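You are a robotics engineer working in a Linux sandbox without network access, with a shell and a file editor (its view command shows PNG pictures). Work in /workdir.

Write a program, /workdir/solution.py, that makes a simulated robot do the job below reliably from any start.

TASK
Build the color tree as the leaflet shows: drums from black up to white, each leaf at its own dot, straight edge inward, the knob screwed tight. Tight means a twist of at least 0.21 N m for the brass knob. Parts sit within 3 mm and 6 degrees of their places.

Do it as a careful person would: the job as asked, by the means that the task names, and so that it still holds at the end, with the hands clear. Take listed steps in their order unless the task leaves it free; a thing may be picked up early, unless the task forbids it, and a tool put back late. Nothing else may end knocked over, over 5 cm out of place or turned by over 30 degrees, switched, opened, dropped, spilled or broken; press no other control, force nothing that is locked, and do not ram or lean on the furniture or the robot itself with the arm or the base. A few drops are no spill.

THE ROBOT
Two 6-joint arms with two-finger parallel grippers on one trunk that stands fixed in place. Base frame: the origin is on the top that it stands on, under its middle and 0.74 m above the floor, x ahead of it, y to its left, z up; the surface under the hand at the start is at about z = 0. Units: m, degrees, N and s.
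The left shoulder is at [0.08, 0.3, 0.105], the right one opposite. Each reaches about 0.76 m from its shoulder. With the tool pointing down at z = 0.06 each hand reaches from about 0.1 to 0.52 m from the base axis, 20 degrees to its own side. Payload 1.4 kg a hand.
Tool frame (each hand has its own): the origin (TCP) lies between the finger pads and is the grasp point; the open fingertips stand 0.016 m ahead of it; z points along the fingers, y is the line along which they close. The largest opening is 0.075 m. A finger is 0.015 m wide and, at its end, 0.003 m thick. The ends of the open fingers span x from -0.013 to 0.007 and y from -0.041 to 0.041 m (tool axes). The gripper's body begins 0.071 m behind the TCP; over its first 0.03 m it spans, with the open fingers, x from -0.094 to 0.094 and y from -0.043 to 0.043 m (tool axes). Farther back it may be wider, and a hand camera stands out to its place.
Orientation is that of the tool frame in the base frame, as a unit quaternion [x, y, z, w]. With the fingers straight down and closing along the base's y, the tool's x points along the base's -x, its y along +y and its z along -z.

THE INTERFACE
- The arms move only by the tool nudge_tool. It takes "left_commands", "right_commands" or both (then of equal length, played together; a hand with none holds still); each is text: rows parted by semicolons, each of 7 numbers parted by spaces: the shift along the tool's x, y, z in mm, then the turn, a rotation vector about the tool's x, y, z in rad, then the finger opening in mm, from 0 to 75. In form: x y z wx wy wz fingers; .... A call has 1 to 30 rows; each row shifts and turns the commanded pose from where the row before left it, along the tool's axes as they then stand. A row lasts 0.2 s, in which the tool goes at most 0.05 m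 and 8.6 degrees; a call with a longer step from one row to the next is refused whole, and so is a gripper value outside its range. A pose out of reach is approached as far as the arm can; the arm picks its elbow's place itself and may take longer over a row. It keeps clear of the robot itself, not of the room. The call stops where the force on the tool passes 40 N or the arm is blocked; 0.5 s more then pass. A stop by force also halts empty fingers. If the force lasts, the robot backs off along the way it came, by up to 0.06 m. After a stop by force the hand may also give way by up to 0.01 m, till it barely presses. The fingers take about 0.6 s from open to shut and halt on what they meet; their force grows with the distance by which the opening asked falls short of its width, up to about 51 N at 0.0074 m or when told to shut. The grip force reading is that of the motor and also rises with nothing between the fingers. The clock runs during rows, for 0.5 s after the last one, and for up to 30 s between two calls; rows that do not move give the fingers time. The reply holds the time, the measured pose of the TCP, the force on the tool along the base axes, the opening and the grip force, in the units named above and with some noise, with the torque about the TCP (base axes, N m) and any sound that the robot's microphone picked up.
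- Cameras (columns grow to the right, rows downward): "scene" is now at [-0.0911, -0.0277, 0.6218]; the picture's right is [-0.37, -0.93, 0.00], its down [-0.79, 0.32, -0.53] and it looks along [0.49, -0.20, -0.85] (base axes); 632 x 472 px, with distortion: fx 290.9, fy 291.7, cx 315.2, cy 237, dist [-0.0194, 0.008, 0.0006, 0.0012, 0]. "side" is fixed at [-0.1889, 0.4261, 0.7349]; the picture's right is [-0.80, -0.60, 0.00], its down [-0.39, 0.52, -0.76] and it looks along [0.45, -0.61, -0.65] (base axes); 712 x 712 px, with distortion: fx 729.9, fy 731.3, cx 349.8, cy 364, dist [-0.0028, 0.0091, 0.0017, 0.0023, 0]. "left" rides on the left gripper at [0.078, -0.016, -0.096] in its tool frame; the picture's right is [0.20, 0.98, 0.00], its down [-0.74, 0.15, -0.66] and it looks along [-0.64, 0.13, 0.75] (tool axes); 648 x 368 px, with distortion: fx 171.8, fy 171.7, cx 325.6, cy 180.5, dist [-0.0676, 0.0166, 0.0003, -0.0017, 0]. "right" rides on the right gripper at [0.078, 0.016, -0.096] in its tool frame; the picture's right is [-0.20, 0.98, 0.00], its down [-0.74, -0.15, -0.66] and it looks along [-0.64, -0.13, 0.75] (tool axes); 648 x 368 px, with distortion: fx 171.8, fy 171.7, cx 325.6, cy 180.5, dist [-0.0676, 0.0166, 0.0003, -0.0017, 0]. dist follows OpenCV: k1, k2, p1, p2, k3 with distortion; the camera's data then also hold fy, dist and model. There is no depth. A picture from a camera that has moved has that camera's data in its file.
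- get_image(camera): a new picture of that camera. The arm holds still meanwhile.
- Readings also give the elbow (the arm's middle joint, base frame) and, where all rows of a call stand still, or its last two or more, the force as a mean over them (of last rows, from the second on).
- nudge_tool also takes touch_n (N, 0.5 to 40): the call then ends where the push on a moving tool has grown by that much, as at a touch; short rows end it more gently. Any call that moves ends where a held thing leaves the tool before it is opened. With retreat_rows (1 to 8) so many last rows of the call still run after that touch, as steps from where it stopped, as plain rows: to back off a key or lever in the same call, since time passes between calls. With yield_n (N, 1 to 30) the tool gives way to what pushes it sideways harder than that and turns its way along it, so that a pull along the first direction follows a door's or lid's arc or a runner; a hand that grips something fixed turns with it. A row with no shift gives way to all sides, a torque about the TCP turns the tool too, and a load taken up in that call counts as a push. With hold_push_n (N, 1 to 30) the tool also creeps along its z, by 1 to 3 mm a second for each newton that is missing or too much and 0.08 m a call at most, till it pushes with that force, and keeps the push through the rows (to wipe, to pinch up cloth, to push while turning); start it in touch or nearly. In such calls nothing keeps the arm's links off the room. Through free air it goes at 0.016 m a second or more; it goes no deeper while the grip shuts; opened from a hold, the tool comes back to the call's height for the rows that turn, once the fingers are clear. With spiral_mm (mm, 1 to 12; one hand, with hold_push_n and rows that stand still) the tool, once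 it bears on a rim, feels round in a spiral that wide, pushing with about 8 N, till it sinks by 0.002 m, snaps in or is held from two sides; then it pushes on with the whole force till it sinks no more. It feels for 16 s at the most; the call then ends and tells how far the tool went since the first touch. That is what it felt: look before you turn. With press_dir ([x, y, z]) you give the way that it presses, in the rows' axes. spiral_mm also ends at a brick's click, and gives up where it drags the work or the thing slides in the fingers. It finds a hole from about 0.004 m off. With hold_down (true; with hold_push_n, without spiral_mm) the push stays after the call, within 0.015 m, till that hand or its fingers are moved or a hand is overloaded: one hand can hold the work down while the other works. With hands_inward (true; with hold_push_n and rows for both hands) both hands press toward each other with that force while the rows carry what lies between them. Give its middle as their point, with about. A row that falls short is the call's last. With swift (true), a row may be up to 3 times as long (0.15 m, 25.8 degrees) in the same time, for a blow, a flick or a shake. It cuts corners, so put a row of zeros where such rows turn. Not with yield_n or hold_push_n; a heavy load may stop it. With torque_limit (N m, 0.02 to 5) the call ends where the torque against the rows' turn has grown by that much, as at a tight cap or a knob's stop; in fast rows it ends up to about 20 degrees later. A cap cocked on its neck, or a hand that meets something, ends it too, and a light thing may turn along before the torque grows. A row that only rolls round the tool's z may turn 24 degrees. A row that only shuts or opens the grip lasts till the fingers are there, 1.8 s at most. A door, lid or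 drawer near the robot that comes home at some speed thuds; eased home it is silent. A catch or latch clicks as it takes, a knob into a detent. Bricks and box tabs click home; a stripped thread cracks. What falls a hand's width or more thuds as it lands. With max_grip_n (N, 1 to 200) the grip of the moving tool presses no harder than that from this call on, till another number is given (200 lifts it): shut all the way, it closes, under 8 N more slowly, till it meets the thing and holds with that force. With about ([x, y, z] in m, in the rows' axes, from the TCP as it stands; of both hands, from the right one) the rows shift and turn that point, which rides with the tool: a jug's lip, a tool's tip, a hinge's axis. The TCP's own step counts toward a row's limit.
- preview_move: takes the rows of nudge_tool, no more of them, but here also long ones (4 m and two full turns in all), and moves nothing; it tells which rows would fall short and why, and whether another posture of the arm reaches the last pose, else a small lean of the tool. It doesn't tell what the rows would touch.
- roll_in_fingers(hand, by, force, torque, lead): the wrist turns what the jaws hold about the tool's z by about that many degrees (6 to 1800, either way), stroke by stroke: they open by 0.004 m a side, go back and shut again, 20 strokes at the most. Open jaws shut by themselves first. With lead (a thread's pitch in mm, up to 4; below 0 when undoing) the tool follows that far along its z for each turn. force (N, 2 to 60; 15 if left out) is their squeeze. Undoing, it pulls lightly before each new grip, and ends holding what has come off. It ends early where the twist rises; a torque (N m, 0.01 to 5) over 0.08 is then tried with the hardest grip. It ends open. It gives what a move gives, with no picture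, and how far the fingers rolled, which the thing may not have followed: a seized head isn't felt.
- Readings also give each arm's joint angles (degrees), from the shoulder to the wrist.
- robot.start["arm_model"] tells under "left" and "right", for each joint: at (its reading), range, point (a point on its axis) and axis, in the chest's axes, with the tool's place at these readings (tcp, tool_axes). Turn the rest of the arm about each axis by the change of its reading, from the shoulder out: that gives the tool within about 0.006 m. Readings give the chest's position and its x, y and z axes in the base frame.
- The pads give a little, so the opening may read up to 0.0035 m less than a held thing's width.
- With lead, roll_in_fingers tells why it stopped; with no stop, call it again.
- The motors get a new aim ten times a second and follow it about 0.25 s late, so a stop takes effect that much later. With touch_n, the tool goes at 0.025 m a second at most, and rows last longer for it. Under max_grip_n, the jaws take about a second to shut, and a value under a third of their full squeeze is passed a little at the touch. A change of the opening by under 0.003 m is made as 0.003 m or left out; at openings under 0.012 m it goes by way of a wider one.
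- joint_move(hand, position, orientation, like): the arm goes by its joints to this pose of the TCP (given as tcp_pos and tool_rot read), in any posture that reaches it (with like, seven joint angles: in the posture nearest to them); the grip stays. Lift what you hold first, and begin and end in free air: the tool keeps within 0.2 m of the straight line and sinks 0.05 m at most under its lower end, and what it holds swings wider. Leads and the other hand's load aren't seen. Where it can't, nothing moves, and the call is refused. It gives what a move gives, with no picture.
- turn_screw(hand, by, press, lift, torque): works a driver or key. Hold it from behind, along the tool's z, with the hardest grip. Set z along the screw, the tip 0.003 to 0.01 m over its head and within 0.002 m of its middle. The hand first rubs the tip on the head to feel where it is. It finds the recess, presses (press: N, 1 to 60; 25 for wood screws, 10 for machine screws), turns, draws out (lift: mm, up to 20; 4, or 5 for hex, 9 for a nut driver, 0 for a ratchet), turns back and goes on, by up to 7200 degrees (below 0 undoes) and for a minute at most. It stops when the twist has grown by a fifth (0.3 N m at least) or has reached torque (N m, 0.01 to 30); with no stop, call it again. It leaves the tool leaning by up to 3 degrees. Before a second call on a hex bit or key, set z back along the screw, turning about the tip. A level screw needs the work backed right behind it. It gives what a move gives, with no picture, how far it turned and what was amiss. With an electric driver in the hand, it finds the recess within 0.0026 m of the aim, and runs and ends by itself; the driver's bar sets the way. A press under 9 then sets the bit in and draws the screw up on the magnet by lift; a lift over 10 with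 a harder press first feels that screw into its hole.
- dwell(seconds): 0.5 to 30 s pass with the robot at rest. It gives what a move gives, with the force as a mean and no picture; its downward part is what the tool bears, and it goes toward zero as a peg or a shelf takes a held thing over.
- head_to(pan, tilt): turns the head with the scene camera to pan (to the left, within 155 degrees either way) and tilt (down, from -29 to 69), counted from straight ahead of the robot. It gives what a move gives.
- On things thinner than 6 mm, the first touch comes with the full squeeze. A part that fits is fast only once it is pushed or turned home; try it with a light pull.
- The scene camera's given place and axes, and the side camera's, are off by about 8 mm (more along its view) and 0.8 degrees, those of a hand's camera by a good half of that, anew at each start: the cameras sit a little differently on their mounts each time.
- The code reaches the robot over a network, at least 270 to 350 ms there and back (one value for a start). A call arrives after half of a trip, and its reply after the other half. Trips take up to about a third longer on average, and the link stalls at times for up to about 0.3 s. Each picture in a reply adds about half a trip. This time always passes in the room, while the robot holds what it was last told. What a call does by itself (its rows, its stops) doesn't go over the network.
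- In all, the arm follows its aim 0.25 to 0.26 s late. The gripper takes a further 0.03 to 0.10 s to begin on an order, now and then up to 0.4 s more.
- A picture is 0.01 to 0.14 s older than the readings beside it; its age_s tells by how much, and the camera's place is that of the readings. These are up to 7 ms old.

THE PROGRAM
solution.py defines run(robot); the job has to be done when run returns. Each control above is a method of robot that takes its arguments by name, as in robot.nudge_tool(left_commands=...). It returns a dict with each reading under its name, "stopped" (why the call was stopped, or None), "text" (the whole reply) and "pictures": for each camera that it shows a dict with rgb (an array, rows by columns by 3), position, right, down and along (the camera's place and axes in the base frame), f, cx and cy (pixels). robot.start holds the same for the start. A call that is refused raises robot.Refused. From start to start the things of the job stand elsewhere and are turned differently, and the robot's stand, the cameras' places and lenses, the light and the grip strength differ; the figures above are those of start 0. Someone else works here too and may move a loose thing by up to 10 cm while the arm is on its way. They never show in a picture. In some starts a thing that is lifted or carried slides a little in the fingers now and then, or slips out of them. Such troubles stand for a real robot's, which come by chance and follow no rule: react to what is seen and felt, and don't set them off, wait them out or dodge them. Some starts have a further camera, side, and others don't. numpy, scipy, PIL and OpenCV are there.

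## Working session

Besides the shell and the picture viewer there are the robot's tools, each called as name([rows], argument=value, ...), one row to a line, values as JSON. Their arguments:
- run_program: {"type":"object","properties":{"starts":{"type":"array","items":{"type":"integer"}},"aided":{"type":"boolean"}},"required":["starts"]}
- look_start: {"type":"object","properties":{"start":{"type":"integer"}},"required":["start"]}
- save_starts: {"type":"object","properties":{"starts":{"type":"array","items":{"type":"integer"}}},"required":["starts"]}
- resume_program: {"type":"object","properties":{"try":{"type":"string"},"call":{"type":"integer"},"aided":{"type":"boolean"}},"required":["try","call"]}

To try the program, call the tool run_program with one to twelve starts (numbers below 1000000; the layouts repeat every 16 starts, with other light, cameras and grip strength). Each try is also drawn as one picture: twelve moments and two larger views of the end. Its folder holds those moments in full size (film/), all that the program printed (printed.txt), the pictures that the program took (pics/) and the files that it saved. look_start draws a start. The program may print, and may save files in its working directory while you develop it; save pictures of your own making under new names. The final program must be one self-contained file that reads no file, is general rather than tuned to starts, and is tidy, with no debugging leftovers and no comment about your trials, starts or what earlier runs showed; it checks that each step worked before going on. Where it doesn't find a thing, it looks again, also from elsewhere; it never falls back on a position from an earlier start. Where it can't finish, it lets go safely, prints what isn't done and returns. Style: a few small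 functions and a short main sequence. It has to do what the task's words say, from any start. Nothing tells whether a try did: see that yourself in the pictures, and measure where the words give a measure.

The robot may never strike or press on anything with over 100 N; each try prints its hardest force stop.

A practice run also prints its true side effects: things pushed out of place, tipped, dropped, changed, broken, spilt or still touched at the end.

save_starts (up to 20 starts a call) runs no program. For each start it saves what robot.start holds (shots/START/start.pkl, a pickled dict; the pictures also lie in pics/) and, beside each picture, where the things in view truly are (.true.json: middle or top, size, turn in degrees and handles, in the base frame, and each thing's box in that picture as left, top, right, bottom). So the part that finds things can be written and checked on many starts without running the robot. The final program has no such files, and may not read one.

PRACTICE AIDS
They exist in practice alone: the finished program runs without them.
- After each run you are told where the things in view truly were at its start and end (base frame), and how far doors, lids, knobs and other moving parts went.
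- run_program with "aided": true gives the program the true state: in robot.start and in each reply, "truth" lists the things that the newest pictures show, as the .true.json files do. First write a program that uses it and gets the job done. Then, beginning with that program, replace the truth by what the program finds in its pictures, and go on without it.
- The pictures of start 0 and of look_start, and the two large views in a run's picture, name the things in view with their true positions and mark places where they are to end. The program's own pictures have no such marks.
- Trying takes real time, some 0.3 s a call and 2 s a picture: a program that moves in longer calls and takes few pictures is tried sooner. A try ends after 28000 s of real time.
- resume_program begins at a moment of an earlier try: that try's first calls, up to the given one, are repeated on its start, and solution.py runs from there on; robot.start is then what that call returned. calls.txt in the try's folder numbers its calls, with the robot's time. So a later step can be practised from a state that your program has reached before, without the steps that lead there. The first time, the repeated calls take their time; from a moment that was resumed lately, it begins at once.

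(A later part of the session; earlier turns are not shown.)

run_program(starts=[67,70,77,72,69,78,64,68,71,73,74,75], aided=true)

```text
start 67: the program ran to its end; ended at 2223 s after 898 calls; force stops 0; side effects: none; picture: runs/025_start67/film.png
truly, at the start (base frame, m): color tree foot middle [0.281, -0.037, 0.087], turned -70.0 degrees; black drum middle [0.018, -0.141, 0.016], turned 93.0 degrees; dark grey drum middle [0.017, 0.156, 0.014], turned 24.0 degrees; light grey drum middle [0.096, -0.165, 0.016], turned -121.0 degrees; white drum middle [0.101, 0.003, 0.015], turned 148.0 degrees; green hue leaf middle [0.336, 0.287, 0.075], turned 6.0 degrees; red hue leaf middle [0.34, 0.241, 0.076], turned 6.0 degrees; purple hue leaf middle [0.345, 0.201, 0.076], turned 6.0 degrees; yellow hue leaf middle [0.35, 0.156, 0.075], turned 6.0 degrees; blue hue leaf middle [0.346, -0.257, 0.076], turned 30.0 degrees; pink hue leaf middle [0.369, -0.297, 0.075], turned 30.0 degrees; orange hue leaf middle [0.391, -0.337, 0.075], turned 30.0 degrees; teal hue leaf middle [0.405, -0.382, 0.075], turned 30.0 degrees; top disc middle [0.215, 0.293, 0.007], turned -141.0 degrees; brass knob middle [0.152, -0.342, 0.009], turned -82.0 degrees; leaf holder middle [0.322, 0.222, 0.012], turned -84.0 degrees
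truly, at the end (base frame, m): color tree foot middle [0.269, -0.04, 0.087], turned 152.0 degrees; black drum middle [0.269, -0.04, 0.041], turned 47.0 degrees; dark grey drum middle [0.269, -0.041, 0.071], turned -104.0 degrees; light grey drum middle [0.27, -0.04, 0.101], turned 117.0 degrees; white drum middle [0.269, -0.04, 0.131], turned 98.0 degrees; green hue leaf middle [0.206, -0.059, 0.078], turned -163.0 degrees; red hue leaf middle [0.3, 0.018, 0.078], turned 62.0 degrees; purple hue leaf middle [0.327, -0.071, 0.078], turned -28.0 degrees; yellow hue leaf middle [0.211, -0.009, 0.078], turned 152.0 degrees; blue hue leaf middle [0.288, -0.103, 0.078], turned -73.0 degrees; pink hue leaf middle [0.332, -0.021, 0.078], turned 17.0 degrees; orange hue leaf middle [0.25, 0.023, 0.078], turned 107.0 degrees; teal hue leaf middle [0.243, -0.089, 0.078], turned -118.0 degrees; top disc middle [0.269, -0.04, 0.153], turned 84.0 degrees; brass knob middle [0.269, -0.04, 0.169], turned 17.0 degrees; leaf holder middle [0.322, 0.222, 0.012], turned -84.0 degrees
[244s c82] aside dark grey ('left', -78, np.int64(10))
[346s c124] TROUBLE the left arm cannot get there
[358s c128] aside light grey ('right', 83, np.int64(-15))
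[386s c139]   ?  [ 141. -161.   35.]
[943s c366] TROUBLE the right arm cannot get there
[1209s c469] TROUBLE the right hand is held up
[1629s c639] aside knob ('right', 41, np.int64(-15))
[1641s c644] TROUBLE the right arm cannot get there
[1644s c646] aside knob ('right', -41, np.int64(-25))
[1692s c669]   ! right [] stopped in row 4 (right hand): the held thing left the tool; the comma
[1692s c669] TROUBLE the knob slipped out of the fingers
[1701s c673] aside knob ('right', -52, np.int64(-10))
[1776s c707] tighten right 25 96.432 -90.000
[2180s c847] tight 2169.181 0.040
[2191s c855] probe [0.33, 0.63] [0.269, -0.04, 0.169, 22.0, 0] [0.269, -0.04, 0.087, 152.0, 0]
[2204s c863] probe [0.46, 0.5, 0.7] [0.269, -0.04, 0.169, 18.0, 0] [0.269, -0.04, 0.087, 152.0, 0]
[2216s c871] probe [0.37, 0.55, 0.67] [0.269, -0.04, 0.169, 17.0, 0] [0.269, -0.04, 0.087, 152.0, 0]
[2222s c874] believed ye0.3 gr0.2 te0.7 bl0.4 pu0.0 pi0.2 re0.1 or0.1 retakes 0
[2222s c874] true ye0.3 gr0.3 te0.1 bl0.3 pu0.3 pi0.3 re0.3 or0.3 [0.041, 0.071, 0.101, 0.131, 0.153, 0.169]
The colour tree is built.

start 70: the program ran to its end; ended at 1869 s after 765 calls; force stops 0; side effects: none; picture: runs/025_start70/film.png
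truly, at the start (base frame, m): color tree foot middle [0.414, -0.006, 0.087], turned 179.0 degrees; black drum middle [0.168, -0.127, 0.016], turned 113.0 degrees; dark grey drum middle [0.254, 0.148, 0.014], turned -54.0 degrees; light grey drum middle [0.194, -0.25, 0.016], turned -49.0 degrees; white drum middle [0.173, 0.108, 0.015], turned -77.0 degrees; green hue leaf middle [0.453, 0.345, 0.075], turned -15.0 degrees; red hue leaf middle [0.441, 0.301, 0.076], turned -15.0 degrees; purple hue leaf middle [0.429, 0.256, 0.076], turned -15.0 degrees; yellow hue leaf middle [0.418, 0.212, 0.075], turned -15.0 degrees; blue hue leaf middle [0.311, -0.211, 0.076], turned 8.0 degrees; pink hue leaf middle [0.318, -0.256, 0.075], turned 8.0 degrees; orange hue leaf middle [0.324, -0.298, 0.075], turned 8.0 degrees; teal hue leaf middle [0.32, -0.348, 0.075], turned 8.0 degrees; top disc middle [0.294, 0.379, 0.007], turned 65.0 degrees; brass knob middle [0.141, -0.324, 0.009], turned 60.0 degrees; leaf holder middle [0.3, -0.282, 0.012], turned -82.0 degrees
truly, at the end (base frame, m): color tree foot middle [0.401, -0.012, 0.087], turned -103.0 degrees; black drum middle [0.4, -0.012, 0.041], turned -133.0 degrees; dark grey drum middle [0.4, -0.012, 0.071], turned 52.0 degrees; light grey drum middle [0.4, -0.012, 0.101], turned 76.0 degrees; white drum middle [0.4, -0.012, 0.131], turned -29.0 degrees; green hue leaf middle [0.436, -0.068, 0.078], turned -58.0 degrees; red hue leaf middle [0.336, 0.002, 0.078], turned 167.0 degrees; purple hue leaf middle [0.415, 0.052, 0.078], turned 77.0 degrees; yellow hue leaf middle [0.386, -0.077, 0.078], turned -103.0 degrees; blue hue leaf middle [0.456, 0.023, 0.078], turned 32.0 degrees; pink hue leaf middle [0.365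, 0.043, 0.078], turned 122.0 degrees; orange hue leaf middle [0.345, -0.048, 0.078], turned -148.0 degrees; teal hue leaf middle [0.455, -0.025, 0.078], turned -13.0 degrees; top disc middle [0.401, -0.013, 0.153], turned 119.0 degrees; brass knob middle [0.401, -0.012, 0.169], turned -139.0 degrees; leaf holder middle [0.3, -0.282, 0.012], turned -82.0 degrees
[1330s c542] aside knob ('right', -42, np.int64(-35))
[1357s c552]   ! right [] stopped in row 24 (right hand): the held thing left the tool; the comm
[1357s c552] TROUBLE the knob slipped out of the fingers
[1410s c574] tighten right 35 85.511 -90.000
[1829s c719] tight 2157.394 0.000
[1840s c727] probe [0.3, 0.47] [0.401, -0.012, 0.169, -136.0, 0] [0.401, -0.012, 0.087, -102.0, 0]
[1850s c734] probe [0.42, 0.59] [0.401, -0.012, 0.169, -138.0, 0] [0.401, -0.012, 0.087, -103.0, 0]
[1861s c741] probe [0.41, 0.81] [0.401, -0.012, 0.169, -139.0, 0] [0.401, -0.012, 0.087, -103.0, 0]
[1869s c745] believed ye0.3 gr0.1 te0.0 bl0.2 pu0.0 pi0.2 re0.2 or0.6 retakes 0
[1869s c745] true ye0.7 gr0.0 te0.5 bl1.0 pu0.9 pi1.4 re1.1 or1.0 [0.041, 0.071, 0.101, 0.131, 0.153, 0.169]
The colour tree is built.

start 77: the program ran to its end; ended at 1996 s after 788 calls; force stops 0; side effects: none; picture: runs/025_start77/film.png
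truly, at the start (base frame, m): color tree foot middle [0.182, -0.054, 0.087], turned 88.0 degrees; black drum middle [0.14, -0.201, 0.016], turned 10.0 degrees; dark grey drum middle [0.09, 0.118, 0.014], turned -12.0 degrees; light grey drum middle [0.313, -0.323, 0.016], turned -56.0 degrees; white drum middle [0.294, 0.139, 0.015], turned -149.0 degrees; green hue leaf middle [0.453, 0.122, 0.075], turned 4.0 degrees; red hue leaf middle [0.457, 0.076, 0.076], turned 4.0 degrees; purple hue leaf middle [0.46, 0.031, 0.076], turned 4.0 degrees; yellow hue leaf middle [0.464, -0.015, 0.075], turned 4.0 degrees; blue hue leaf middle [0.445, -0.191, 0.076], turned 18.0 degrees; pink hue leaf middle [0.46, -0.234, 0.075], turned 18.0 degrees; orange hue leaf middle [0.475, -0.278, 0.075], turned 18.0 degrees; teal hue leaf middle [0.479, -0.325, 0.075], turned 18.0 degrees; top disc middle [0.26, 0.271, 0.007], turned 12.0 degrees; brass knob middle [0.181, -0.43, 0.009], turned -30.0 degrees; leaf holder middle [0.447, -0.263, 0.012], turned -72.0 degrees
truly, at the end (base frame, m): color tree foot middle [0.179, -0.068, 0.087], turned -165.0 degrees; black drum middle [0.179, -0.068, 0.041], turned -164.0 degrees; dark grey drum middle [0.179, -0.068, 0.071], turned 20.0 degrees; light grey drum middle [0.179, -0.068, 0.101], turned 113.0 degrees; white drum middle [0.179, -0.068, 0.131], turned -87.0 degrees; green hue leaf middle [0.146, -0.125, 0.078], turned -120.0 degrees; red hue leaf middle [0.162, -0.004, 0.078], turned 105.0 degrees; purple hue leaf middle [0.243, -0.051, 0.078], turned 15.0 degrees; yellow hue leaf middle [0.115, -0.085, 0.078], turned -165.0 degrees; blue hue leaf middle [0.236, -0.101, 0.078], turned -30.0 degrees; pink hue leaf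 middle [0.212, -0.011, 0.078], turned 60.0 degrees; orange hue leaf middle [0.122, -0.034, 0.078], turned 150.0 degrees; teal hue leaf middle [0.193, -0.121, 0.078], turned -75.0 degrees; top disc middle [0.178, -0.068, 0.153], turned 35.0 degrees; brass knob middle [0.179, -0.068, 0.169], turned 163.0 degrees; leaf holder middle [0.447, -0.263, 0.012], turned -72.0 degrees
[124s c37] aside black ('right', 1, np.int64(0))
[1525s c597] tighten right 25 107.961 -90.000
[1933s c737] tight 2148.165 0.000
[1948s c748] probe [0.23, 0.28, 0.31, 0.15, 0.46] [0.179, -0.068, 0.169, 168.0, 0] [0.179, -0.068, 0.087, -165.0, 0]
[1968s c761] probe [0.2, 0.25, 0.24, 0.24, 0.24, 0.45, 0.51, 0.56] [0.179, -0.068, 0.169, 163.0, 0] [0.179, -0.068, 0.087, -165.0, 0]
[1987s c774] probe [0.41, 0.29, 0.27, 0.24, 0.3, 0.34, 0.43, 0.52] [0.179, -0.068, 0.169, 163.0, 0] [0.179, -0.068, 0.087, -165.0, 0]
[1996s c778] believed ye0.6 gr0.3 te0.5 bl0.2 pu0.2 pi0.2 re0.7 or0.5 retakes 0
[1996s c778] true ye0.3 gr0.2 te0.7 bl0.2 pu0.3 pi0.2 re0.3 or1.0 [0.041, 0.071, 0.101, 0.131, 0.153, 0.169]
The colour tree is built.

start 72: the program ran to its end; ended at 1994 s after 827 calls; force stops 0; side effects: none; picture: runs/025_start72/film.png
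truly, at the start (base frame, m): color tree foot middle [0.253, -0.093, 0.087], turned 5.0 degrees; black drum middle [0.226, -0.294, 0.016], turned -97.0 degrees; dark grey drum middle [0.134, 0.123, 0.014], turned -153.0 degrees; light grey drum middle [0.197, -0.416, 0.016], turned 57.0 degrees; white drum middle [0.175, 0.056, 0.015], turned -156.0 degrees; green hue leaf middle [0.496, 0.23, 0.075], turned -19.0 degrees; red hue leaf middle [0.481, 0.186, 0.076], turned -19.0 degrees; purple hue leaf middle [0.466, 0.143, 0.076], turned -19.0 degrees; yellow hue leaf middle [0.452, 0.099, 0.075], turned -19.0 degrees; blue hue leaf middle [0.447, -0.296, 0.076], turned -18.0 degrees; pink hue leaf middle [0.433, -0.34, 0.075], turned -18.0 degrees; orange hue leaf middle [0.419, -0.384, 0.075], turned -18.0 degrees; teal hue leaf middle [0.395, -0.424, 0.075], turned -18.0 degrees; top disc middle [0.188, 0.318, 0.007], turned -63.0 degrees; brass knob middle [0.229, -0.48, 0.009], turned 23.0 degrees; leaf holder middle [0.454, 0.171, 0.012], turned -109.0 degrees
truly, at the end (base frame, m): color tree foot middle [0.244, -0.096, 0.087], turned -76.0 degrees; black drum middle [0.244, -0.095, 0.041], turned -65.0 degrees; dark grey drum middle [0.244, -0.095, 0.071], turned 77.0 degrees; light grey drum middle [0.244, -0.096, 0.101], turned 125.0 degrees; white drum middle [0.244, -0.096, 0.131], turned 97.0 degrees; green hue leaf middle [0.301, -0.13, 0.078], turned -31.0 degrees; red hue leaf middle [0.18, -0.112, 0.078], turned -166.0 degrees; purple hue leaf middle [0.229, -0.032, 0.078], turned 104.0 degrees; yellow hue leaf middle [0.26, -0.16, 0.078], turned -76.0 degrees; blue hue leaf middle [0.278, -0.039, 0.078], turned 59.0 degrees; pink hue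 leaf middle [0.188, -0.062, 0.078], turned 149.0 degrees; orange hue leaf middle [0.211, -0.152, 0.078], turned -121.0 degrees; teal hue leaf middle [0.298, -0.082, 0.078], turned 14.0 degrees; top disc middle [0.244, -0.096, 0.153], turned -114.0 degrees; brass knob middle [0.244, -0.096, 0.169], turned -153.0 degrees; leaf holder middle [0.406, -0.355, 0.012], turned -108.0 degrees
[86s c26] TROUBLE the foot is not where it was
[1401s c572] aside disc ('left', 39, np.int64(-20))
[1419s c581]   ! left [] stopped in row 4 (left hand): the held thing left the tool; the comman
[1419s c581] TROUBLE the disc slipped out of the fingers
[1496s c615]   ! right [] stopped in row 11 (right hand): the held thing left the tool; the comm
[1496s c615] TROUBLE the knob slipped out of the fingers
[1539s c636] tighten right 20 93.041 -90.000
[1934s c775] tight 2161.619 -0.010
[1951s c788] probe [0.19, 0.22, 0.07, 0.2, 0.37, 0.45, 0.52] [0.245, -0.096, 0.169, -151.0, 0] [0.245, -0.096, 0.087, -76.0, 0]
[1969s c801] probe [0.3, 0.37, 0.32, 0.22, 0.08, 0.24, 0.46, 0.54] [0.244, -0.096, 0.169, -153.0, 0] [0.244, -0.096, 0.087, -76.0, 0]
[1987s c814] probe [0.34, 0.37, 0.34, 0.26, 0.17, 0.19, 0.37, 0.52] [0.244, -0.096, 0.169, -153.0, 0] [0.244, -0.096, 0.087, -76.0, 0]
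[1993s c817] believed ye0.3 gr0.3 te0.0 bl0.2 pu0.1 pi0.7 re0.3 or0.3 retakes 0
[1993s c817] true ye0.1 gr0.4 te0.6 bl0.4 pu1.0 pi0.6 re0.1 or1.1 [0.041, 0.071, 0.101, 0.131, 0.153, 0.169]
The colour tree is built.

start 69: the program ran to its end; ended at 1857 s after 768 calls; force stops 0; side effects: none; picture: runs/025_start69/film.png
truly, at the start (base frame, m): color tree foot middle [0.412, -0.213, 0.087], turned 6.0 degrees; black drum middle [0.252, -0.422, 0.016], turned 137.0 degrees; dark grey drum middle [0.101, -0.044, 0.014], turned 120.0 degrees; light grey drum middle [0.185, -0.45, 0.016], turned 172.0 degrees; white drum middle [0.227, -0.179, 0.015], turned 14.0 degrees; green hue leaf middle [0.448, 0.109, 0.075], turned -11.0 degrees; red hue leaf middle [0.438, 0.064, 0.076], turned -11.0 degrees; purple hue leaf middle [0.43, 0.018, 0.076], turned -11.0 degrees; yellow hue leaf middle [0.421, -0.027, 0.075], turned -11.0 degrees; blue hue leaf middle [0.399, -0.387, 0.076], turned -7.0 degrees; pink hue leaf middle [0.394, -0.433, 0.075], turned -7.0 degrees; orange hue leaf middle [0.389, -0.479, 0.075], turned -7.0 degrees; teal hue leaf middle [0.373, -0.523, 0.075], turned -7.0 degrees; top disc middle [0.122, -0.181, 0.007], turned -138.0 degrees; brass knob middle [0.116, -0.474, 0.009], turned -137.0 degrees; leaf holder middle [0.413, 0.045, 0.012], turned -101.0 degrees
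truly, at the end (base frame, m): color tree foot middle [0.394, -0.199, 0.087], turned -146.0 degrees; black drum middle [0.394, -0.199, 0.041], turned 101.0 degrees; dark grey drum middle [0.394, -0.199, 0.071], turned -151.0 degrees; light grey drum middle [0.394, -0.198, 0.101], turned 24.0 degrees; white drum middle [0.394, -0.199, 0.131], turned 158.0 degrees; green hue leaf middle [0.381, -0.263, 0.078], turned -101.0 degrees; red hue leaf middle [0.357, -0.144, 0.078], turned 124.0 degrees; purple hue leaf middle [0.448, -0.162, 0.078], turned 34.0 degrees; yellow hue leaf middle [0.339, -0.236, 0.078], turned -146.0 degrees; blue hue leaf middle [0.459, -0.211, 0.078], turned -11.0 degrees; pink hue leaf middle [0.406, -0.134, 0.078], turned 79.0 degrees; orange hue leaf middle [0.329, -0.187, 0.078], turned 169.0 degrees; teal hue leaf middle [0.425, -0.245, 0.078], turned -56.0 degrees; top disc middle [0.394, -0.198, 0.153], turned -120.0 degrees; brass knob middle [0.394, -0.199, 0.169], turned -12.0 degrees; leaf holder middle [0.37, -0.453, 0.012], turned -97.0 degrees
[707s c287] TROUBLE the fingers missed the purple leaf
[1299s c532] aside disc ('right', 53, np.int64(-20))
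[1418s c588] tighten right 30 61.176 -90.000
[1815s c729] tight 2160.450 0.010
[1826s c737] probe [0.36, 0.47] [0.394, -0.199, 0.169, -8.0, 0] [0.394, -0.199, 0.087, -146.0, 0]
[1838s c746] probe [0.34, 0.53, 0.53, 0.61] [0.394, -0.199, 0.169, -12.0, 0] [0.394, -0.199, 0.087, -146.0, 0]
[1850s c754] probe [0.35, 0.59, 0.67] [0.394, -0.199, 0.169, -12.0, 0] [0.394, -0.199, 0.087, -146.0, 0]
[1857s c758] believed ye0.5 gr0.1 te0.0 bl0.4 pu0.4 pi0.5 re0.4 or0.3 retakes 0
[1857s c758] true ye0.3 gr0.9 te0.0 bl0.6 pu0.7 pi0.6 re0.3 or0.6 [0.041, 0.071, 0.101, 0.131, 0.153, 0.169]
The colour tree is built.

start 78: the program ran to its end; ended at 1894 s after 767 calls; force stops 0; side effects: none; picture: runs/025_start78/film.png
truly, at the start (base frame, m): color tree foot middle [0.304, 0.154, 0.087], turned 89.0 degrees; black drum middle [0.246, -0.038, 0.016], turned -165.0 degrees; dark grey drum middle [0.167, 0.356, 0.014], turned 23.0 degrees; light grey drum middle [0.192, -0.183, 0.016], turned 11.0 degrees; white drum middle [0.24, 0.376, 0.015], turned -30.0 degrees; green hue leaf middle [0.403, 0.454, 0.075], turned 6.0 degrees; red hue leaf middle [0.408, 0.408, 0.076], turned 6.0 degrees; purple hue leaf middle [0.413, 0.362, 0.076], turned 6.0 degrees; yellow hue leaf middle [0.418, 0.317, 0.075], turned 6.0 degrees; blue hue leaf middle [0.385, -0.048, 0.076], turned -13.0 degrees; pink hue leaf middle [0.375, -0.093, 0.075], turned -13.0 degrees; orange hue leaf middle [0.365, -0.138, 0.075], turned -13.0 degrees; teal hue leaf middle [0.344, -0.18, 0.075], turned -13.0 degrees; top disc middle [-0.004, 0.461, 0.007], turned 28.0 degrees; brass knob middle [0.213, -0.25, 0.009], turned -15.0 degrees; leaf holder middle [0.39, 0.383,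 0.012], turned -84.0 degrees
truly, at the end (base frame, m): color tree foot middle [0.299, 0.156, 0.087], turned -22.0 degrees; black drum middle [0.299, 0.156, 0.041], turned 115.0 degrees; dark grey drum middle [0.299, 0.156, 0.071], turned -1.0 degrees; light grey drum middle [0.299, 0.156, 0.101], turned -27.0 degrees; white drum middle [0.299, 0.156, 0.131], turned 137.0 degrees; green hue leaf middle [0.36, 0.182, 0.078], turned 23.0 degrees; red hue leaf middle [0.275, 0.095, 0.078], turned -112.0 degrees; purple hue leaf middle [0.238, 0.18, 0.078], turned 158.0 degrees; yellow hue leaf middle [0.361, 0.132, 0.078], turned -22.0 degrees; blue hue leaf middle [0.273, 0.216, 0.078], turned 113.0 degrees; pink hue leaf middle [0.239, 0.13, 0.078], turned -157.0 degrees; orange hue leaf middle [0.325, 0.095, 0.078], turned -67.0 degrees; teal hue leaf middle [0.32, 0.207, 0.078], turned 68.0 degrees; top disc middle [0.299, 0.156, 0.153], turned -145.0 degrees; brass knob middle [0.299, 0.156, 0.169], turned 31.0 degrees; leaf holder middle [0.39, 0.383, 0.012], turned -84.0 degrees
[191s c66] aside dark grey ('left', -53, np.int64(-25))
[1430s c576] missed rod knob [  -1.2   -0.1  171.2    0.7   -0.3 -134.4]
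[1451s c586] tighten left 25 13.884 -90.000
[1855s c728] tight 2164.693 0.000
[1865s c735] probe [0.47] [0.299, 0.156, 0.169, 36.0, 0] [0.299, 0.156, 0.087, -22.0, 0]
[1875s c742] probe [0.35, 0.68] [0.299, 0.156, 0.169, 34.0, 0] [0.299, 0.156, 0.087, -22.0, 0]
[1888s c750] probe [0.34, 0.65, 0.72] [0.299, 0.156, 0.169, 31.0, 0] [0.299, 0.156, 0.087, -22.0, 0]
[1894s c754] believed ye0.2 gr0.1 te0.4 bl0.0 pu0.1 pi0.9 re0.4 or0.1 retakes 0
[1894s c754] true ye1.1 gr0.3 te0.5 bl0.8 pu0.7 pi0.8 re0.7 or0.3 [0.041, 0.071, 0.101, 0.131, 0.153, 0.169]
The colour tree is built.

start 64: the program ran to its end; ended at 2043 s after 827 calls; force stops 0; side effects: none; picture: runs/025_start64/film.png
truly, at the start (base frame, m): color tree foot middle [0.284, -0.171, 0.087], turned 177.0 degrees; black drum middle [0.264, -0.345, 0.016], turned 128.0 degrees; dark grey drum middle [0.125, 0.059, 0.014], turned 165.0 degrees; light grey drum middle [0.25, -0.424, 0.016], turned 37.0 degrees; white drum middle [0.23, -0.03, 0.015], turned 175.0 degrees; green hue leaf middle [0.425, 0.122, 0.075], turned 24.0 degrees; red hue leaf middle [0.444, 0.08, 0.076], turned 24.0 degrees; purple hue leaf middle [0.463, 0.039, 0.076], turned 24.0 degrees; yellow hue leaf middle [0.482, -0.003, 0.075], turned 24.0 degrees; blue hue leaf middle [0.376, -0.348, 0.076], turned 35.0 degrees; pink hue leaf middle [0.405, -0.389, 0.075], turned 35.0 degrees; orange hue leaf middle [0.43, -0.423, 0.075], turned 35.0 degrees; teal hue leaf middle [0.448, -0.467, 0.075], turned 35.0 degrees; top disc middle [0.238, 0.185, 0.007], turned -54.0 degrees; brass knob middle [0.296, -0.579, 0.009], turned 91.0 degrees; leaf holder middle [0.434, 0.051, 0.012], turned -66.0 degrees
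truly, at the end (base frame, m): color tree foot middle [0.277, -0.171, 0.087], turned -161.0 degrees; black drum middle [0.277, -0.171, 0.041], turned -141.0 degrees; dark grey drum middle [0.277, -0.171, 0.071], turned 124.0 degrees; light grey drum middle [0.277, -0.171, 0.101], turned 128.0 degrees; white drum middle [0.277, -0.171, 0.131], turned 138.0 degrees; green hue leaf middle [0.248, -0.23, 0.078], turned -116.0 degrees; red hue leaf middle [0.256, -0.109, 0.078], turned 109.0 degrees; purple hue leaf middle [0.339, -0.15, 0.078], turned 19.0 degrees; yellow hue leaf middle [0.214, -0.192, 0.078], turned -161.0 degrees; blue hue leaf middle [0.336, -0.2, 0.078], turned -26.0 degrees; pink hue leaf middle [0.306, -0.112, 0.078], turned 64.0 degrees; orange hue leaf middle [0.218, -0.142, 0.078], turned 154.0 degrees; teal hue leaf middle [0.295, -0.224, 0.078], turned -71.0 degrees; top disc middle [0.277, -0.171, 0.153], turned -45.0 degrees; brass knob middle [0.277, -0.171, 0.169], turned -106.0 degrees; leaf holder middle [0.399, -0.417, 0.012], turned -55.0 degrees
[84s c24] TROUBLE the foot is not where it was
[190s c65] TROUBLE the dark grey drum is not where it was
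[197s c67] aside dark grey ('right', 24, np.int64(-10))
[309s c116] missed rod light grey [  1.4   0.2 171.3  -0.3   0.7  23.4]
[323s c122] missed rod light grey [  1.6   0.9 171.2   0.    0.6  23.5]
[338s c128] missed rod light grey [  1.5   0.3 171.4   0.2   1.   23.2]
[1479s c591] missed rod disc [  1.7   0.8 171.2   0.2   0.5  20.7]
[1493s c597] missed rod disc [  1.6  -0.6 171.9  -0.1   0.5  20.7]
[1508s c603] missed rod disc [  1.2  -0.3 171.9  -0.4   0.9  20.9]
[1579s c635] tighten right 25 76.761 -90.000
[1982s c775] tight 2150.248 0.050
[1999s c787] probe [0.2, 0.22, 0.07, 0.21, 0.43, 0.47] [0.277, -0.171, 0.169, -103.0, 0] [0.277, -0.171, 0.087, -161.0, 0]
[2016s c799] probe [0.25, 0.19, 0.14, 0.15, 0.36, 0.47, 0.67] [0.277, -0.171, 0.169, -104.0, 0] [0.277, -0.171, 0.087, -161.0, 0]
[2035s c812] probe [0.24, 0.25, 0.11, 0.0, 0.23, 0.44, 0.52, 0.72] [0.277, -0.171, 0.169, -106.0, 0] [0.277, -0.171, 0.087, -161.0, 0]
[2043s c816] believed ye0.6 gr0.5 te0.1 bl0.2 pu0.2 pi0.4 re0.5 or0.1 retakes 0
[2043s c816] true ye0.8 gr0.3 te0.5 bl0.3 pu0.6 pi0.3 re0.6 or0.3 [0.041, 0.071, 0.101, 0.131, 0.153, 0.169]
The colour tree is built.

start 68: the program ran to its end; ended at 1847 s after 751 calls; force stops 0; side effects: none; picture: runs/025_start68/film.png
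truly, at the start (base frame, m): color tree foot middle [0.375, -0.037, 0.087], turned -177.0 degrees; black drum middle [0.198, -0.189, 0.016], turned -34.0 degrees; dark grey drum middle [0.266, 0.145, 0.014], turned -94.0 degrees; light grey drum middle [0.265, -0.23, 0.016], turned 171.0 degrees; white drum middle [0.189, 0.09, 0.015], turned 33.0 degrees; green hue leaf middle [0.48, 0.256, 0.075], turned -12.0 degrees; red hue leaf middle [0.471, 0.211, 0.076], turned -12.0 degrees; purple hue leaf middle [0.461, 0.166, 0.076], turned -12.0 degrees; yellow hue leaf middle [0.452, 0.121, 0.075], turned -12.0 degrees; blue hue leaf middle [0.457, -0.226, 0.076], turned -23.0 degrees; pink hue leaf middle [0.44, -0.269, 0.075], turned -23.0 degrees; orange hue leaf middle [0.422, -0.311, 0.075], turned -23.0 degrees; teal hue leaf middle [0.394, -0.349, 0.075], turned -23.0 degrees; top disc middle [0.255, 0.34, 0.007], turned -93.0 degrees; brass knob middle [0.203, -0.331, 0.009], turned -13.0 degrees; leaf holder middle [0.445, 0.192, 0.012], turned -102.0 degrees
truly, at the end (base frame, m): color tree foot middle [0.358, -0.044, 0.087], turned -101.0 degrees; black drum middle [0.358, -0.044, 0.041], turned 89.0 degrees; dark grey drum middle [0.358, -0.044, 0.071], turned -54.0 degrees; light grey drum middle [0.358, -0.044, 0.101], turned -94.0 degrees; white drum middle [0.358, -0.044, 0.131], turned 88.0 degrees; green hue leaf middle [0.395, -0.099, 0.078], turned -56.0 degrees; red hue leaf middle [0.294, -0.031, 0.078], turned 169.0 degrees; purple hue leaf middle [0.371, 0.02, 0.078], turned 79.0 degrees; yellow hue leaf middle [0.346, -0.109, 0.078], turned -101.0 degrees; blue hue leaf middle [0.413, -0.008, 0.078], turned 34.0 degrees; pink hue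 leaf middle [0.322, 0.01, 0.078], turned 124.0 degrees; orange hue leaf middle [0.304, -0.081, 0.078], turned -146.0 degrees; teal hue leaf middle [0.413, -0.055, 0.078], turned -11.0 degrees; top disc middle [0.359, -0.044, 0.153], turned -38.0 degrees; brass knob middle [0.358, -0.044, 0.169], turned 113.0 degrees; leaf holder middle [0.411, -0.281, 0.012], turned -113.0 degrees
[1202s c483] TROUBLE the fingers missed the red leaf
[1391s c564] tighten right 30 86.286 -90.000
[1792s c705] tight 2164.605 0.020
[1805s c715] probe [0.36, 0.13, 0.32, 0.47] [0.359, -0.044, 0.169, 121.0, 0] [0.359, -0.044, 0.087, -101.0, 0]
[1822s c727] probe [0.37, 0.1, 0.28, 0.4, 0.51, 0.5, 0.68] [0.359, -0.044, 0.169, 115.0, 0] [0.359, -0.044, 0.087, -101.0, 0]
[1841s c740] probe [0.31, 0.34, 0.37, 0.2, 0.27, 0.41, 0.55, 0.67] [0.358, -0.044, 0.169, 113.0, 0] [0.358, -0.044, 0.087, -101.0, 0]
[1847s c743] believed ye0.1 gr0.0 te0.4 bl0.3 pu0.5 pi0.5 re0.3 or0.3 retakes 0
[1847s c743] true ye0.6 gr0.3 te0.7 bl1.0 pu0.9 pi1.2 re0.9 or0.7 [0.041, 0.071, 0.101, 0.131, 0.153, 0.169]
The colour tree is built.

start 71: the program ran to its end; ended at 1859 s after 756 calls; force stops 0; side effects: none; picture: runs/025_start71/film.png
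truly, at the start (base frame, m): color tree foot middle [0.294, -0.16, 0.087], turned -176.0 degrees; black drum middle [0.294, -0.411, 0.016], turned 91.0 degrees; dark grey drum middle [0.255, 0.068, 0.014], turned 175.0 degrees; light grey drum middle [0.282, -0.307, 0.016], turned -97.0 degrees; white drum middle [0.184, -0.009, 0.015], turned 32.0 degrees; green hue leaf middle [0.415, 0.155, 0.075], turned 16.0 degrees; red hue leaf middle [0.427, 0.111, 0.076], turned 16.0 degrees; purple hue leaf middle [0.44, 0.067, 0.076], turned 16.0 degrees; yellow hue leaf middle [0.453, 0.023, 0.075], turned 16.0 degrees; blue hue leaf middle [0.423, -0.348, 0.076], turned 14.0 degrees; pink hue leaf middle [0.434, -0.392, 0.075], turned 14.0 degrees; orange hue leaf middle [0.445, -0.437, 0.075], turned 14.0 degrees; teal hue leaf middle [0.446, -0.484, 0.075], turned 14.0 degrees; top disc middle [0.223, 0.202, 0.007], turned -86.0 degrees; brass knob middle [0.14, -0.479, 0.009], turned -39.0 degrees; leaf holder middle [0.413, 0.083, 0.012], turned -74.0 degrees
truly, at the end (base frame, m): color tree foot middle [0.278, -0.16, 0.087], turned -160.0 degrees; black drum middle [0.278, -0.161, 0.041], turned 171.0 degrees; dark grey drum middle [0.278, -0.16, 0.071], turned 158.0 degrees; light grey drum middle [0.279, -0.16, 0.101], turned -119.0 degrees; white drum middle [0.278, -0.16, 0.131], turned 11.0 degrees; green hue leaf middle [0.25, -0.22, 0.078], turned -115.0 degrees; red hue leaf middle [0.256, -0.098, 0.078], turned 109.0 degrees; purple hue leaf middle [0.34, -0.138, 0.078], turned 20.0 degrees; yellow hue leaf middle [0.216, -0.182, 0.078], turned -160.0 degrees; blue hue leaf middle [0.338, -0.189, 0.078], turned -25.0 degrees; pink hue leaf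 middle [0.306, -0.101, 0.078], turned 65.0 degrees; orange hue leaf middle [0.219, -0.132, 0.078], turned 155.0 degrees; teal hue leaf middle [0.297, -0.213, 0.078], turned -70.0 degrees; top disc middle [0.278, -0.161, 0.153], turned -87.0 degrees; brass knob middle [0.278, -0.16, 0.169], turned 144.0 degrees; leaf holder middle [0.419, -0.42, 0.012], turned -76.0 degrees
[1416s c577] tighten right 25 77.943 -90.000
[1815s c718] tight 2167.181 0.020
[1827s c727] probe [0.27, 0.36, 0.5] [0.278, -0.16, 0.169, 147.0, 0] [0.278, -0.16, 0.087, -160.0, 0]
[1839s c735] probe [0.25, 0.34, 0.56] [0.278, -0.16, 0.169, 147.0, 0] [0.278, -0.16, 0.087, -160.0, 0]
[1853s c745] probe [0.16, 0.36, 0.53, 0.58, 0.78] [0.278, -0.16, 0.169, 144.0, 0] [0.278, -0.16, 0.087, -160.0, 0]
[1859s c748] believed ye0.1 gr0.5 te0.1 bl0.1 pu0.1 pi0.9 re0.5 or0.2 retakes 0
[1859s c748] true ye0.6 gr0.2 te0.8 bl1.1 pu0.6 pi0.8 re0.6 or0.8 [0.041, 0.071, 0.101, 0.131, 0.153, 0.169]
The colour tree is built.

start 73: the program ran to its end; ended at 1864 s after 755 calls; force stops 0; side effects: none; picture: runs/025_start73/film.png
truly, at the start (base frame, m): color tree foot middle [0.361, -0.081, 0.087], turned -97.0 degrees; black drum middle [0.247, -0.236, 0.016], turned 155.0 degrees; dark grey drum middle [0.251, 0.134, 0.014], turned -21.0 degrees; light grey drum middle [0.165, -0.258, 0.016], turned 30.0 degrees; white drum middle [0.154, -0.007, 0.015], turned 98.0 degrees; green hue leaf middle [0.378, 0.256, 0.075], turned 2.0 degrees; red hue leaf middle [0.379, 0.21, 0.076], turned 2.0 degrees; purple hue leaf middle [0.38, 0.165, 0.076], turned 2.0 degrees; yellow hue leaf middle [0.382, 0.119, 0.075], turned 2.0 degrees; blue hue leaf middle [0.326, -0.318, 0.076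], turned 19.0 degrees; pink hue leaf middle [0.341, -0.361, 0.075], turned 19.0 degrees; orange hue leaf middle [0.356, -0.404, 0.075], turned 19.0 degrees; teal hue leaf middle [0.361, -0.451, 0.075], turned 19.0 degrees; top disc middle [0.169, 0.158, 0.007], turned -101.0 degrees; brass knob middle [0.189, -0.458, 0.009], turned -159.0 degrees; leaf holder middle [0.359, 0.187, 0.012], turned -88.0 degrees
truly, at the end (base frame, m): color tree foot middle [0.346, -0.091, 0.087], turned -136.0 degrees; black drum middle [0.346, -0.091, 0.041], turned 145.0 degrees; dark grey drum middle [0.346, -0.091, 0.071], turned -111.0 degrees; light grey drum middle [0.346, -0.091, 0.101], turned 77.0 degrees; white drum middle [0.346, -0.091, 0.131], turned 22.0 degrees; green hue leaf middle [0.344, -0.157, 0.078], turned -91.0 degrees; red hue leaf middle [0.3, -0.044, 0.078], turned 134.0 degrees; purple hue leaf middle [0.393, -0.045, 0.078], turned 44.0 degrees; yellow hue leaf middle [0.298, -0.137, 0.078], turned -136.0 degrees; blue hue leaf middle [0.412, -0.092, 0.078], turned -1.0 degrees; pink hue leaf middle [0.347, -0.025, 0.078], turned 89.0 degrees; orange hue leaf middle [0.28, -0.09, 0.078], turned 179.0 degrees; teal hue leaf middle [0.384, -0.131, 0.078], turned -46.0 degrees; top disc middle [0.346, -0.091, 0.153], turned 180.0 degrees; brass knob middle [0.346, -0.091, 0.169], turned 7.0 degrees; leaf holder middle [0.328, -0.39, 0.012], turned -71.0 degrees
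[1419s c573] tighten right 25 81.596 -90.000
[1818s c713] tight 2155.013 -0.040
[1828s c721] probe [0.37, 0.57] [0.346, -0.091, 0.169, 12.0, 0] [0.346, -0.091, 0.087, -136.0, 0]
[1838s c728] probe [0.38, 0.58] [0.346, -0.091, 0.169, 10.0, 0] [0.346, -0.091, 0.087, -136.0, 0]
[1857s c741] probe [0.34, 0.64, 0.64, 0.55, 0.49, 0.48, 0.35, 0.18] [0.346, -0.091, 0.169, 7.0, 0] [0.346, -0.091, 0.087, -136.0, 0]
[1863s c744] believed ye0.0 gr0.1 te0.4 bl0.5 pu0.0 pi0.0 re0.2 or0.5 retakes 0
[1863s c744] true ye0.5 gr0.8 te0.6 bl0.2 pu0.5 pi0.2 re0.5 or0.2 [0.041, 0.071, 0.101, 0.131, 0.153, 0.169]
The colour tree is built.

start 74: the program ran to its end; ended at 2051 s after 818 calls; force stops 0; side effects: none; picture: runs/025_start74/film.png
truly, at the start (base frame, m): color tree foot middle [0.24, -0.192, 0.087], turned -89.0 degrees; black drum middle [0.187, -0.469, 0.016], turned 73.0 degrees; dark grey drum middle [0.182, 0.069, 0.014], turned -104.0 degrees; light grey drum middle [0.255, -0.528, 0.016], turned -169.0 degrees; white drum middle [0.104, -0.016, 0.015], turned 113.0 degrees; green hue leaf middle [0.333, 0.138, 0.075], turned -11.0 degrees; red hue leaf middle [0.324, 0.093, 0.076], turned -11.0 degrees; purple hue leaf middle [0.315, 0.048, 0.076], turned -11.0 degrees; yellow hue leaf middle [0.306, 0.003, 0.075], turned -11.0 degrees; blue hue leaf middle [0.404, -0.348, 0.076], turned 1.0 degrees; pink hue leaf middle [0.405, -0.394, 0.075], turned 1.0 degrees; orange hue leaf middle [0.405, -0.44, 0.075], turned 1.0 degrees; teal hue leaf middle [0.396, -0.487, 0.075], turned 1.0 degrees; top disc middle [0.107, 0.163, 0.007], turned -59.0 degrees; brass knob middle [0.386, -0.561, 0.009], turned -95.0 degrees; leaf holder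 middle [0.299, 0.075, 0.012], turned -101.0 degrees
truly, at the end (base frame, m): color tree foot middle [0.226, -0.194, 0.087], turned 155.0 degrees; black drum middle [0.227, -0.194, 0.041], turned 79.0 degrees; dark grey drum middle [0.227, -0.195, 0.071], turned 160.0 degrees; light grey drum middle [0.226, -0.195, 0.101], turned 148.0 degrees; white drum middle [0.226, -0.194, 0.131], turned 69.0 degrees; green hue leaf middle [0.164, -0.216, 0.078], turned -160.0 degrees; red hue leaf middle [0.255, -0.135, 0.078], turned 65.0 degrees; purple hue leaf middle [0.286, -0.223, 0.078], turned -25.0 degrees; yellow hue leaf middle [0.167, -0.166, 0.078], turned 155.0 degrees; blue hue leaf middle [0.248, -0.256, 0.078], turned -70.0 degrees; pink hue leaf middle [0.288, -0.172, 0.078], turned 20.0 degrees; orange hue leaf middle [0.204, -0.132, 0.078], turned 110.0 degrees; teal hue leaf middle [0.203, -0.244, 0.078], turned -115.0 degrees; top disc middle [0.226, -0.194, 0.153], turned -67.0 degrees; brass knob middle [0.226, -0.194, 0.169], turned 52.0 degrees; set square middle [0.069, 0.619, 0.187], turned 104.0 degrees
[232s c80] TROUBLE the light grey drum is not where it was
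[1591s c632] tighten right 30 77.543 -90.000
[2000s c775] tight 2170.263 -0.030
[2013s c785] probe [0.11, 0.21, 0.43, 0.59] [0.227, -0.194, 0.169, 54.0, 0] [0.227, -0.194, 0.087, 155.0, 0]
[2026s c794] probe [0.11, 0.16, 0.42, 0.66] [0.226, -0.194, 0.169, 54.0, 0] [0.226, -0.194, 0.087, 155.0, 0]
[2043s c805] probe [0.1, 0.11, 0.26, 0.5, 0.58, 0.69] [0.226, -0.194, 0.169, 52.0, 0] [0.226, -0.194, 0.087, 155.0, 0]
[2050s c809] believed ye0.1 gr0.2 te0.1 bl0.1 pu0.2 pi0.1 re0.0 or1.6 retakes 0
[2050s c809] true ye0.8 gr0.6 te0.5 bl0.6 pu1.1 pi0.6 re1.4 or0.6 [0.041, 0.071, 0.101, 0.131, 0.153, 0.169]
The colour tree is built.

start 75: the program ran to its end; ended at 1911 s after 773 calls; force stops 0; side effects: none; picture: runs/025_start75/film.png
truly, at the start (base frame, m): color tree foot middle [0.378, -0.003, 0.087], turned 93.0 degrees; black drum middle [0.194, -0.059, 0.016], turned 69.0 degrees; dark grey drum middle [0.292, 0.279, 0.014], turned 94.0 degrees; light grey drum middle [0.319, -0.239, 0.016], turned 0.0 degrees; white drum middle [0.218, 0.191, 0.015], turned 28.0 degrees; green hue leaf middle [0.411, 0.29, 0.075], turned 0.0 degrees; red hue leaf middle [0.411, 0.238, 0.076], turned 0.0 degrees; purple hue leaf middle [0.41, 0.198, 0.076], turned 0.0 degrees; yellow hue leaf middle [0.41, 0.152, 0.075], turned 0.0 degrees; blue hue leaf middle [0.447, -0.175, 0.076], turned 12.0 degrees; pink hue leaf middle [0.457, -0.22, 0.075], turned 12.0 degrees; orange hue leaf middle [0.468, -0.27, 0.075], turned 12.0 degrees; teal hue leaf middle [0.466, -0.313, 0.075], turned 12.0 degrees; top disc middle [0.191, 0.32, 0.007], turned -102.0 degrees; brass knob middle [0.355, -0.404, 0.009], turned -149.0 degrees; leaf holder middle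 [0.441, -0.247, 0.012], turned -78.0 degrees
truly, at the end (base frame, m): color tree foot middle [0.372, -0.012, 0.087], turned -132.0 degrees; black drum middle [0.373, -0.012, 0.041], turned -127.0 degrees; dark grey drum middle [0.372, -0.012, 0.071], turned 170.0 degrees; light grey drum middle [0.373, -0.012, 0.101], turned 165.0 degrees; white drum middle [0.373, -0.012, 0.131], turned 133.0 degrees; green hue leaf middle [0.376, -0.078, 0.078], turned -87.0 degrees; red hue leaf middle [0.323, 0.032, 0.078], turned 138.0 degrees; purple hue leaf middle [0.416, 0.037, 0.078], turned 48.0 degrees; yellow hue leaf middle [0.329, -0.061, 0.078], turned -132.0 degrees; blue hue leaf middle [0.438, -0.008, 0.078], turned 3.0 degrees; pink hue leaf middle [0.368, 0.054, 0.078], turned 93.0 degrees; orange hue leaf middle [0.307, -0.016, 0.078], turned -177.0 degrees; teal hue leaf middle [0.414, -0.049, 0.078], turned -42.0 degrees; top disc middle [0.373, -0.013, 0.153], turned -80.0 degrees; brass knob middle [0.372, -0.012, 0.169], turned -1.0 degrees; leaf holder middle [0.39, 0.221, 0.012], turned -90.0 degrees
[1319s c527] TROUBLE the right arm cannot get there
[1335s c533] aside disc ('left', 40, np.int64(-20))
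[1459s c589] tighten right 30 87.693 -90.000
[1862s c729] tight 2142.207 -0.010
[1871s c736] probe [0.48] [0.372, -0.012, 0.169, 11.0, 0] [0.372, -0.012, 0.087, -132.0, 0]
[1887s c747] probe [0.29, 0.33, 0.41, 0.51, 0.53, 0.58] [0.372, -0.012, 0.169, 1.0, 0] [0.372, -0.012, 0.087, -132.0, 0]
[1905s c759] probe [0.24, 0.18, 0.18, 0.47, 0.54, 0.63, 0.66] [0.372, -0.012, 0.169, -1.0, 0] [0.372, -0.012, 0.087, -132.0, 0]
[1910s c762] believed ye0.0 gr0.3 te0.1 bl0.0 pu0.5 pi0.1 re0.6 or0.4 retakes 0
[1910s c762] true ye1.2 gr0.6 te0.8 bl0.6 pu0.2 pi0.6 re0.2 or1.1 [0.041, 0.071, 0.101, 0.131, 0.153, 0.169]
The colour tree is built.
```

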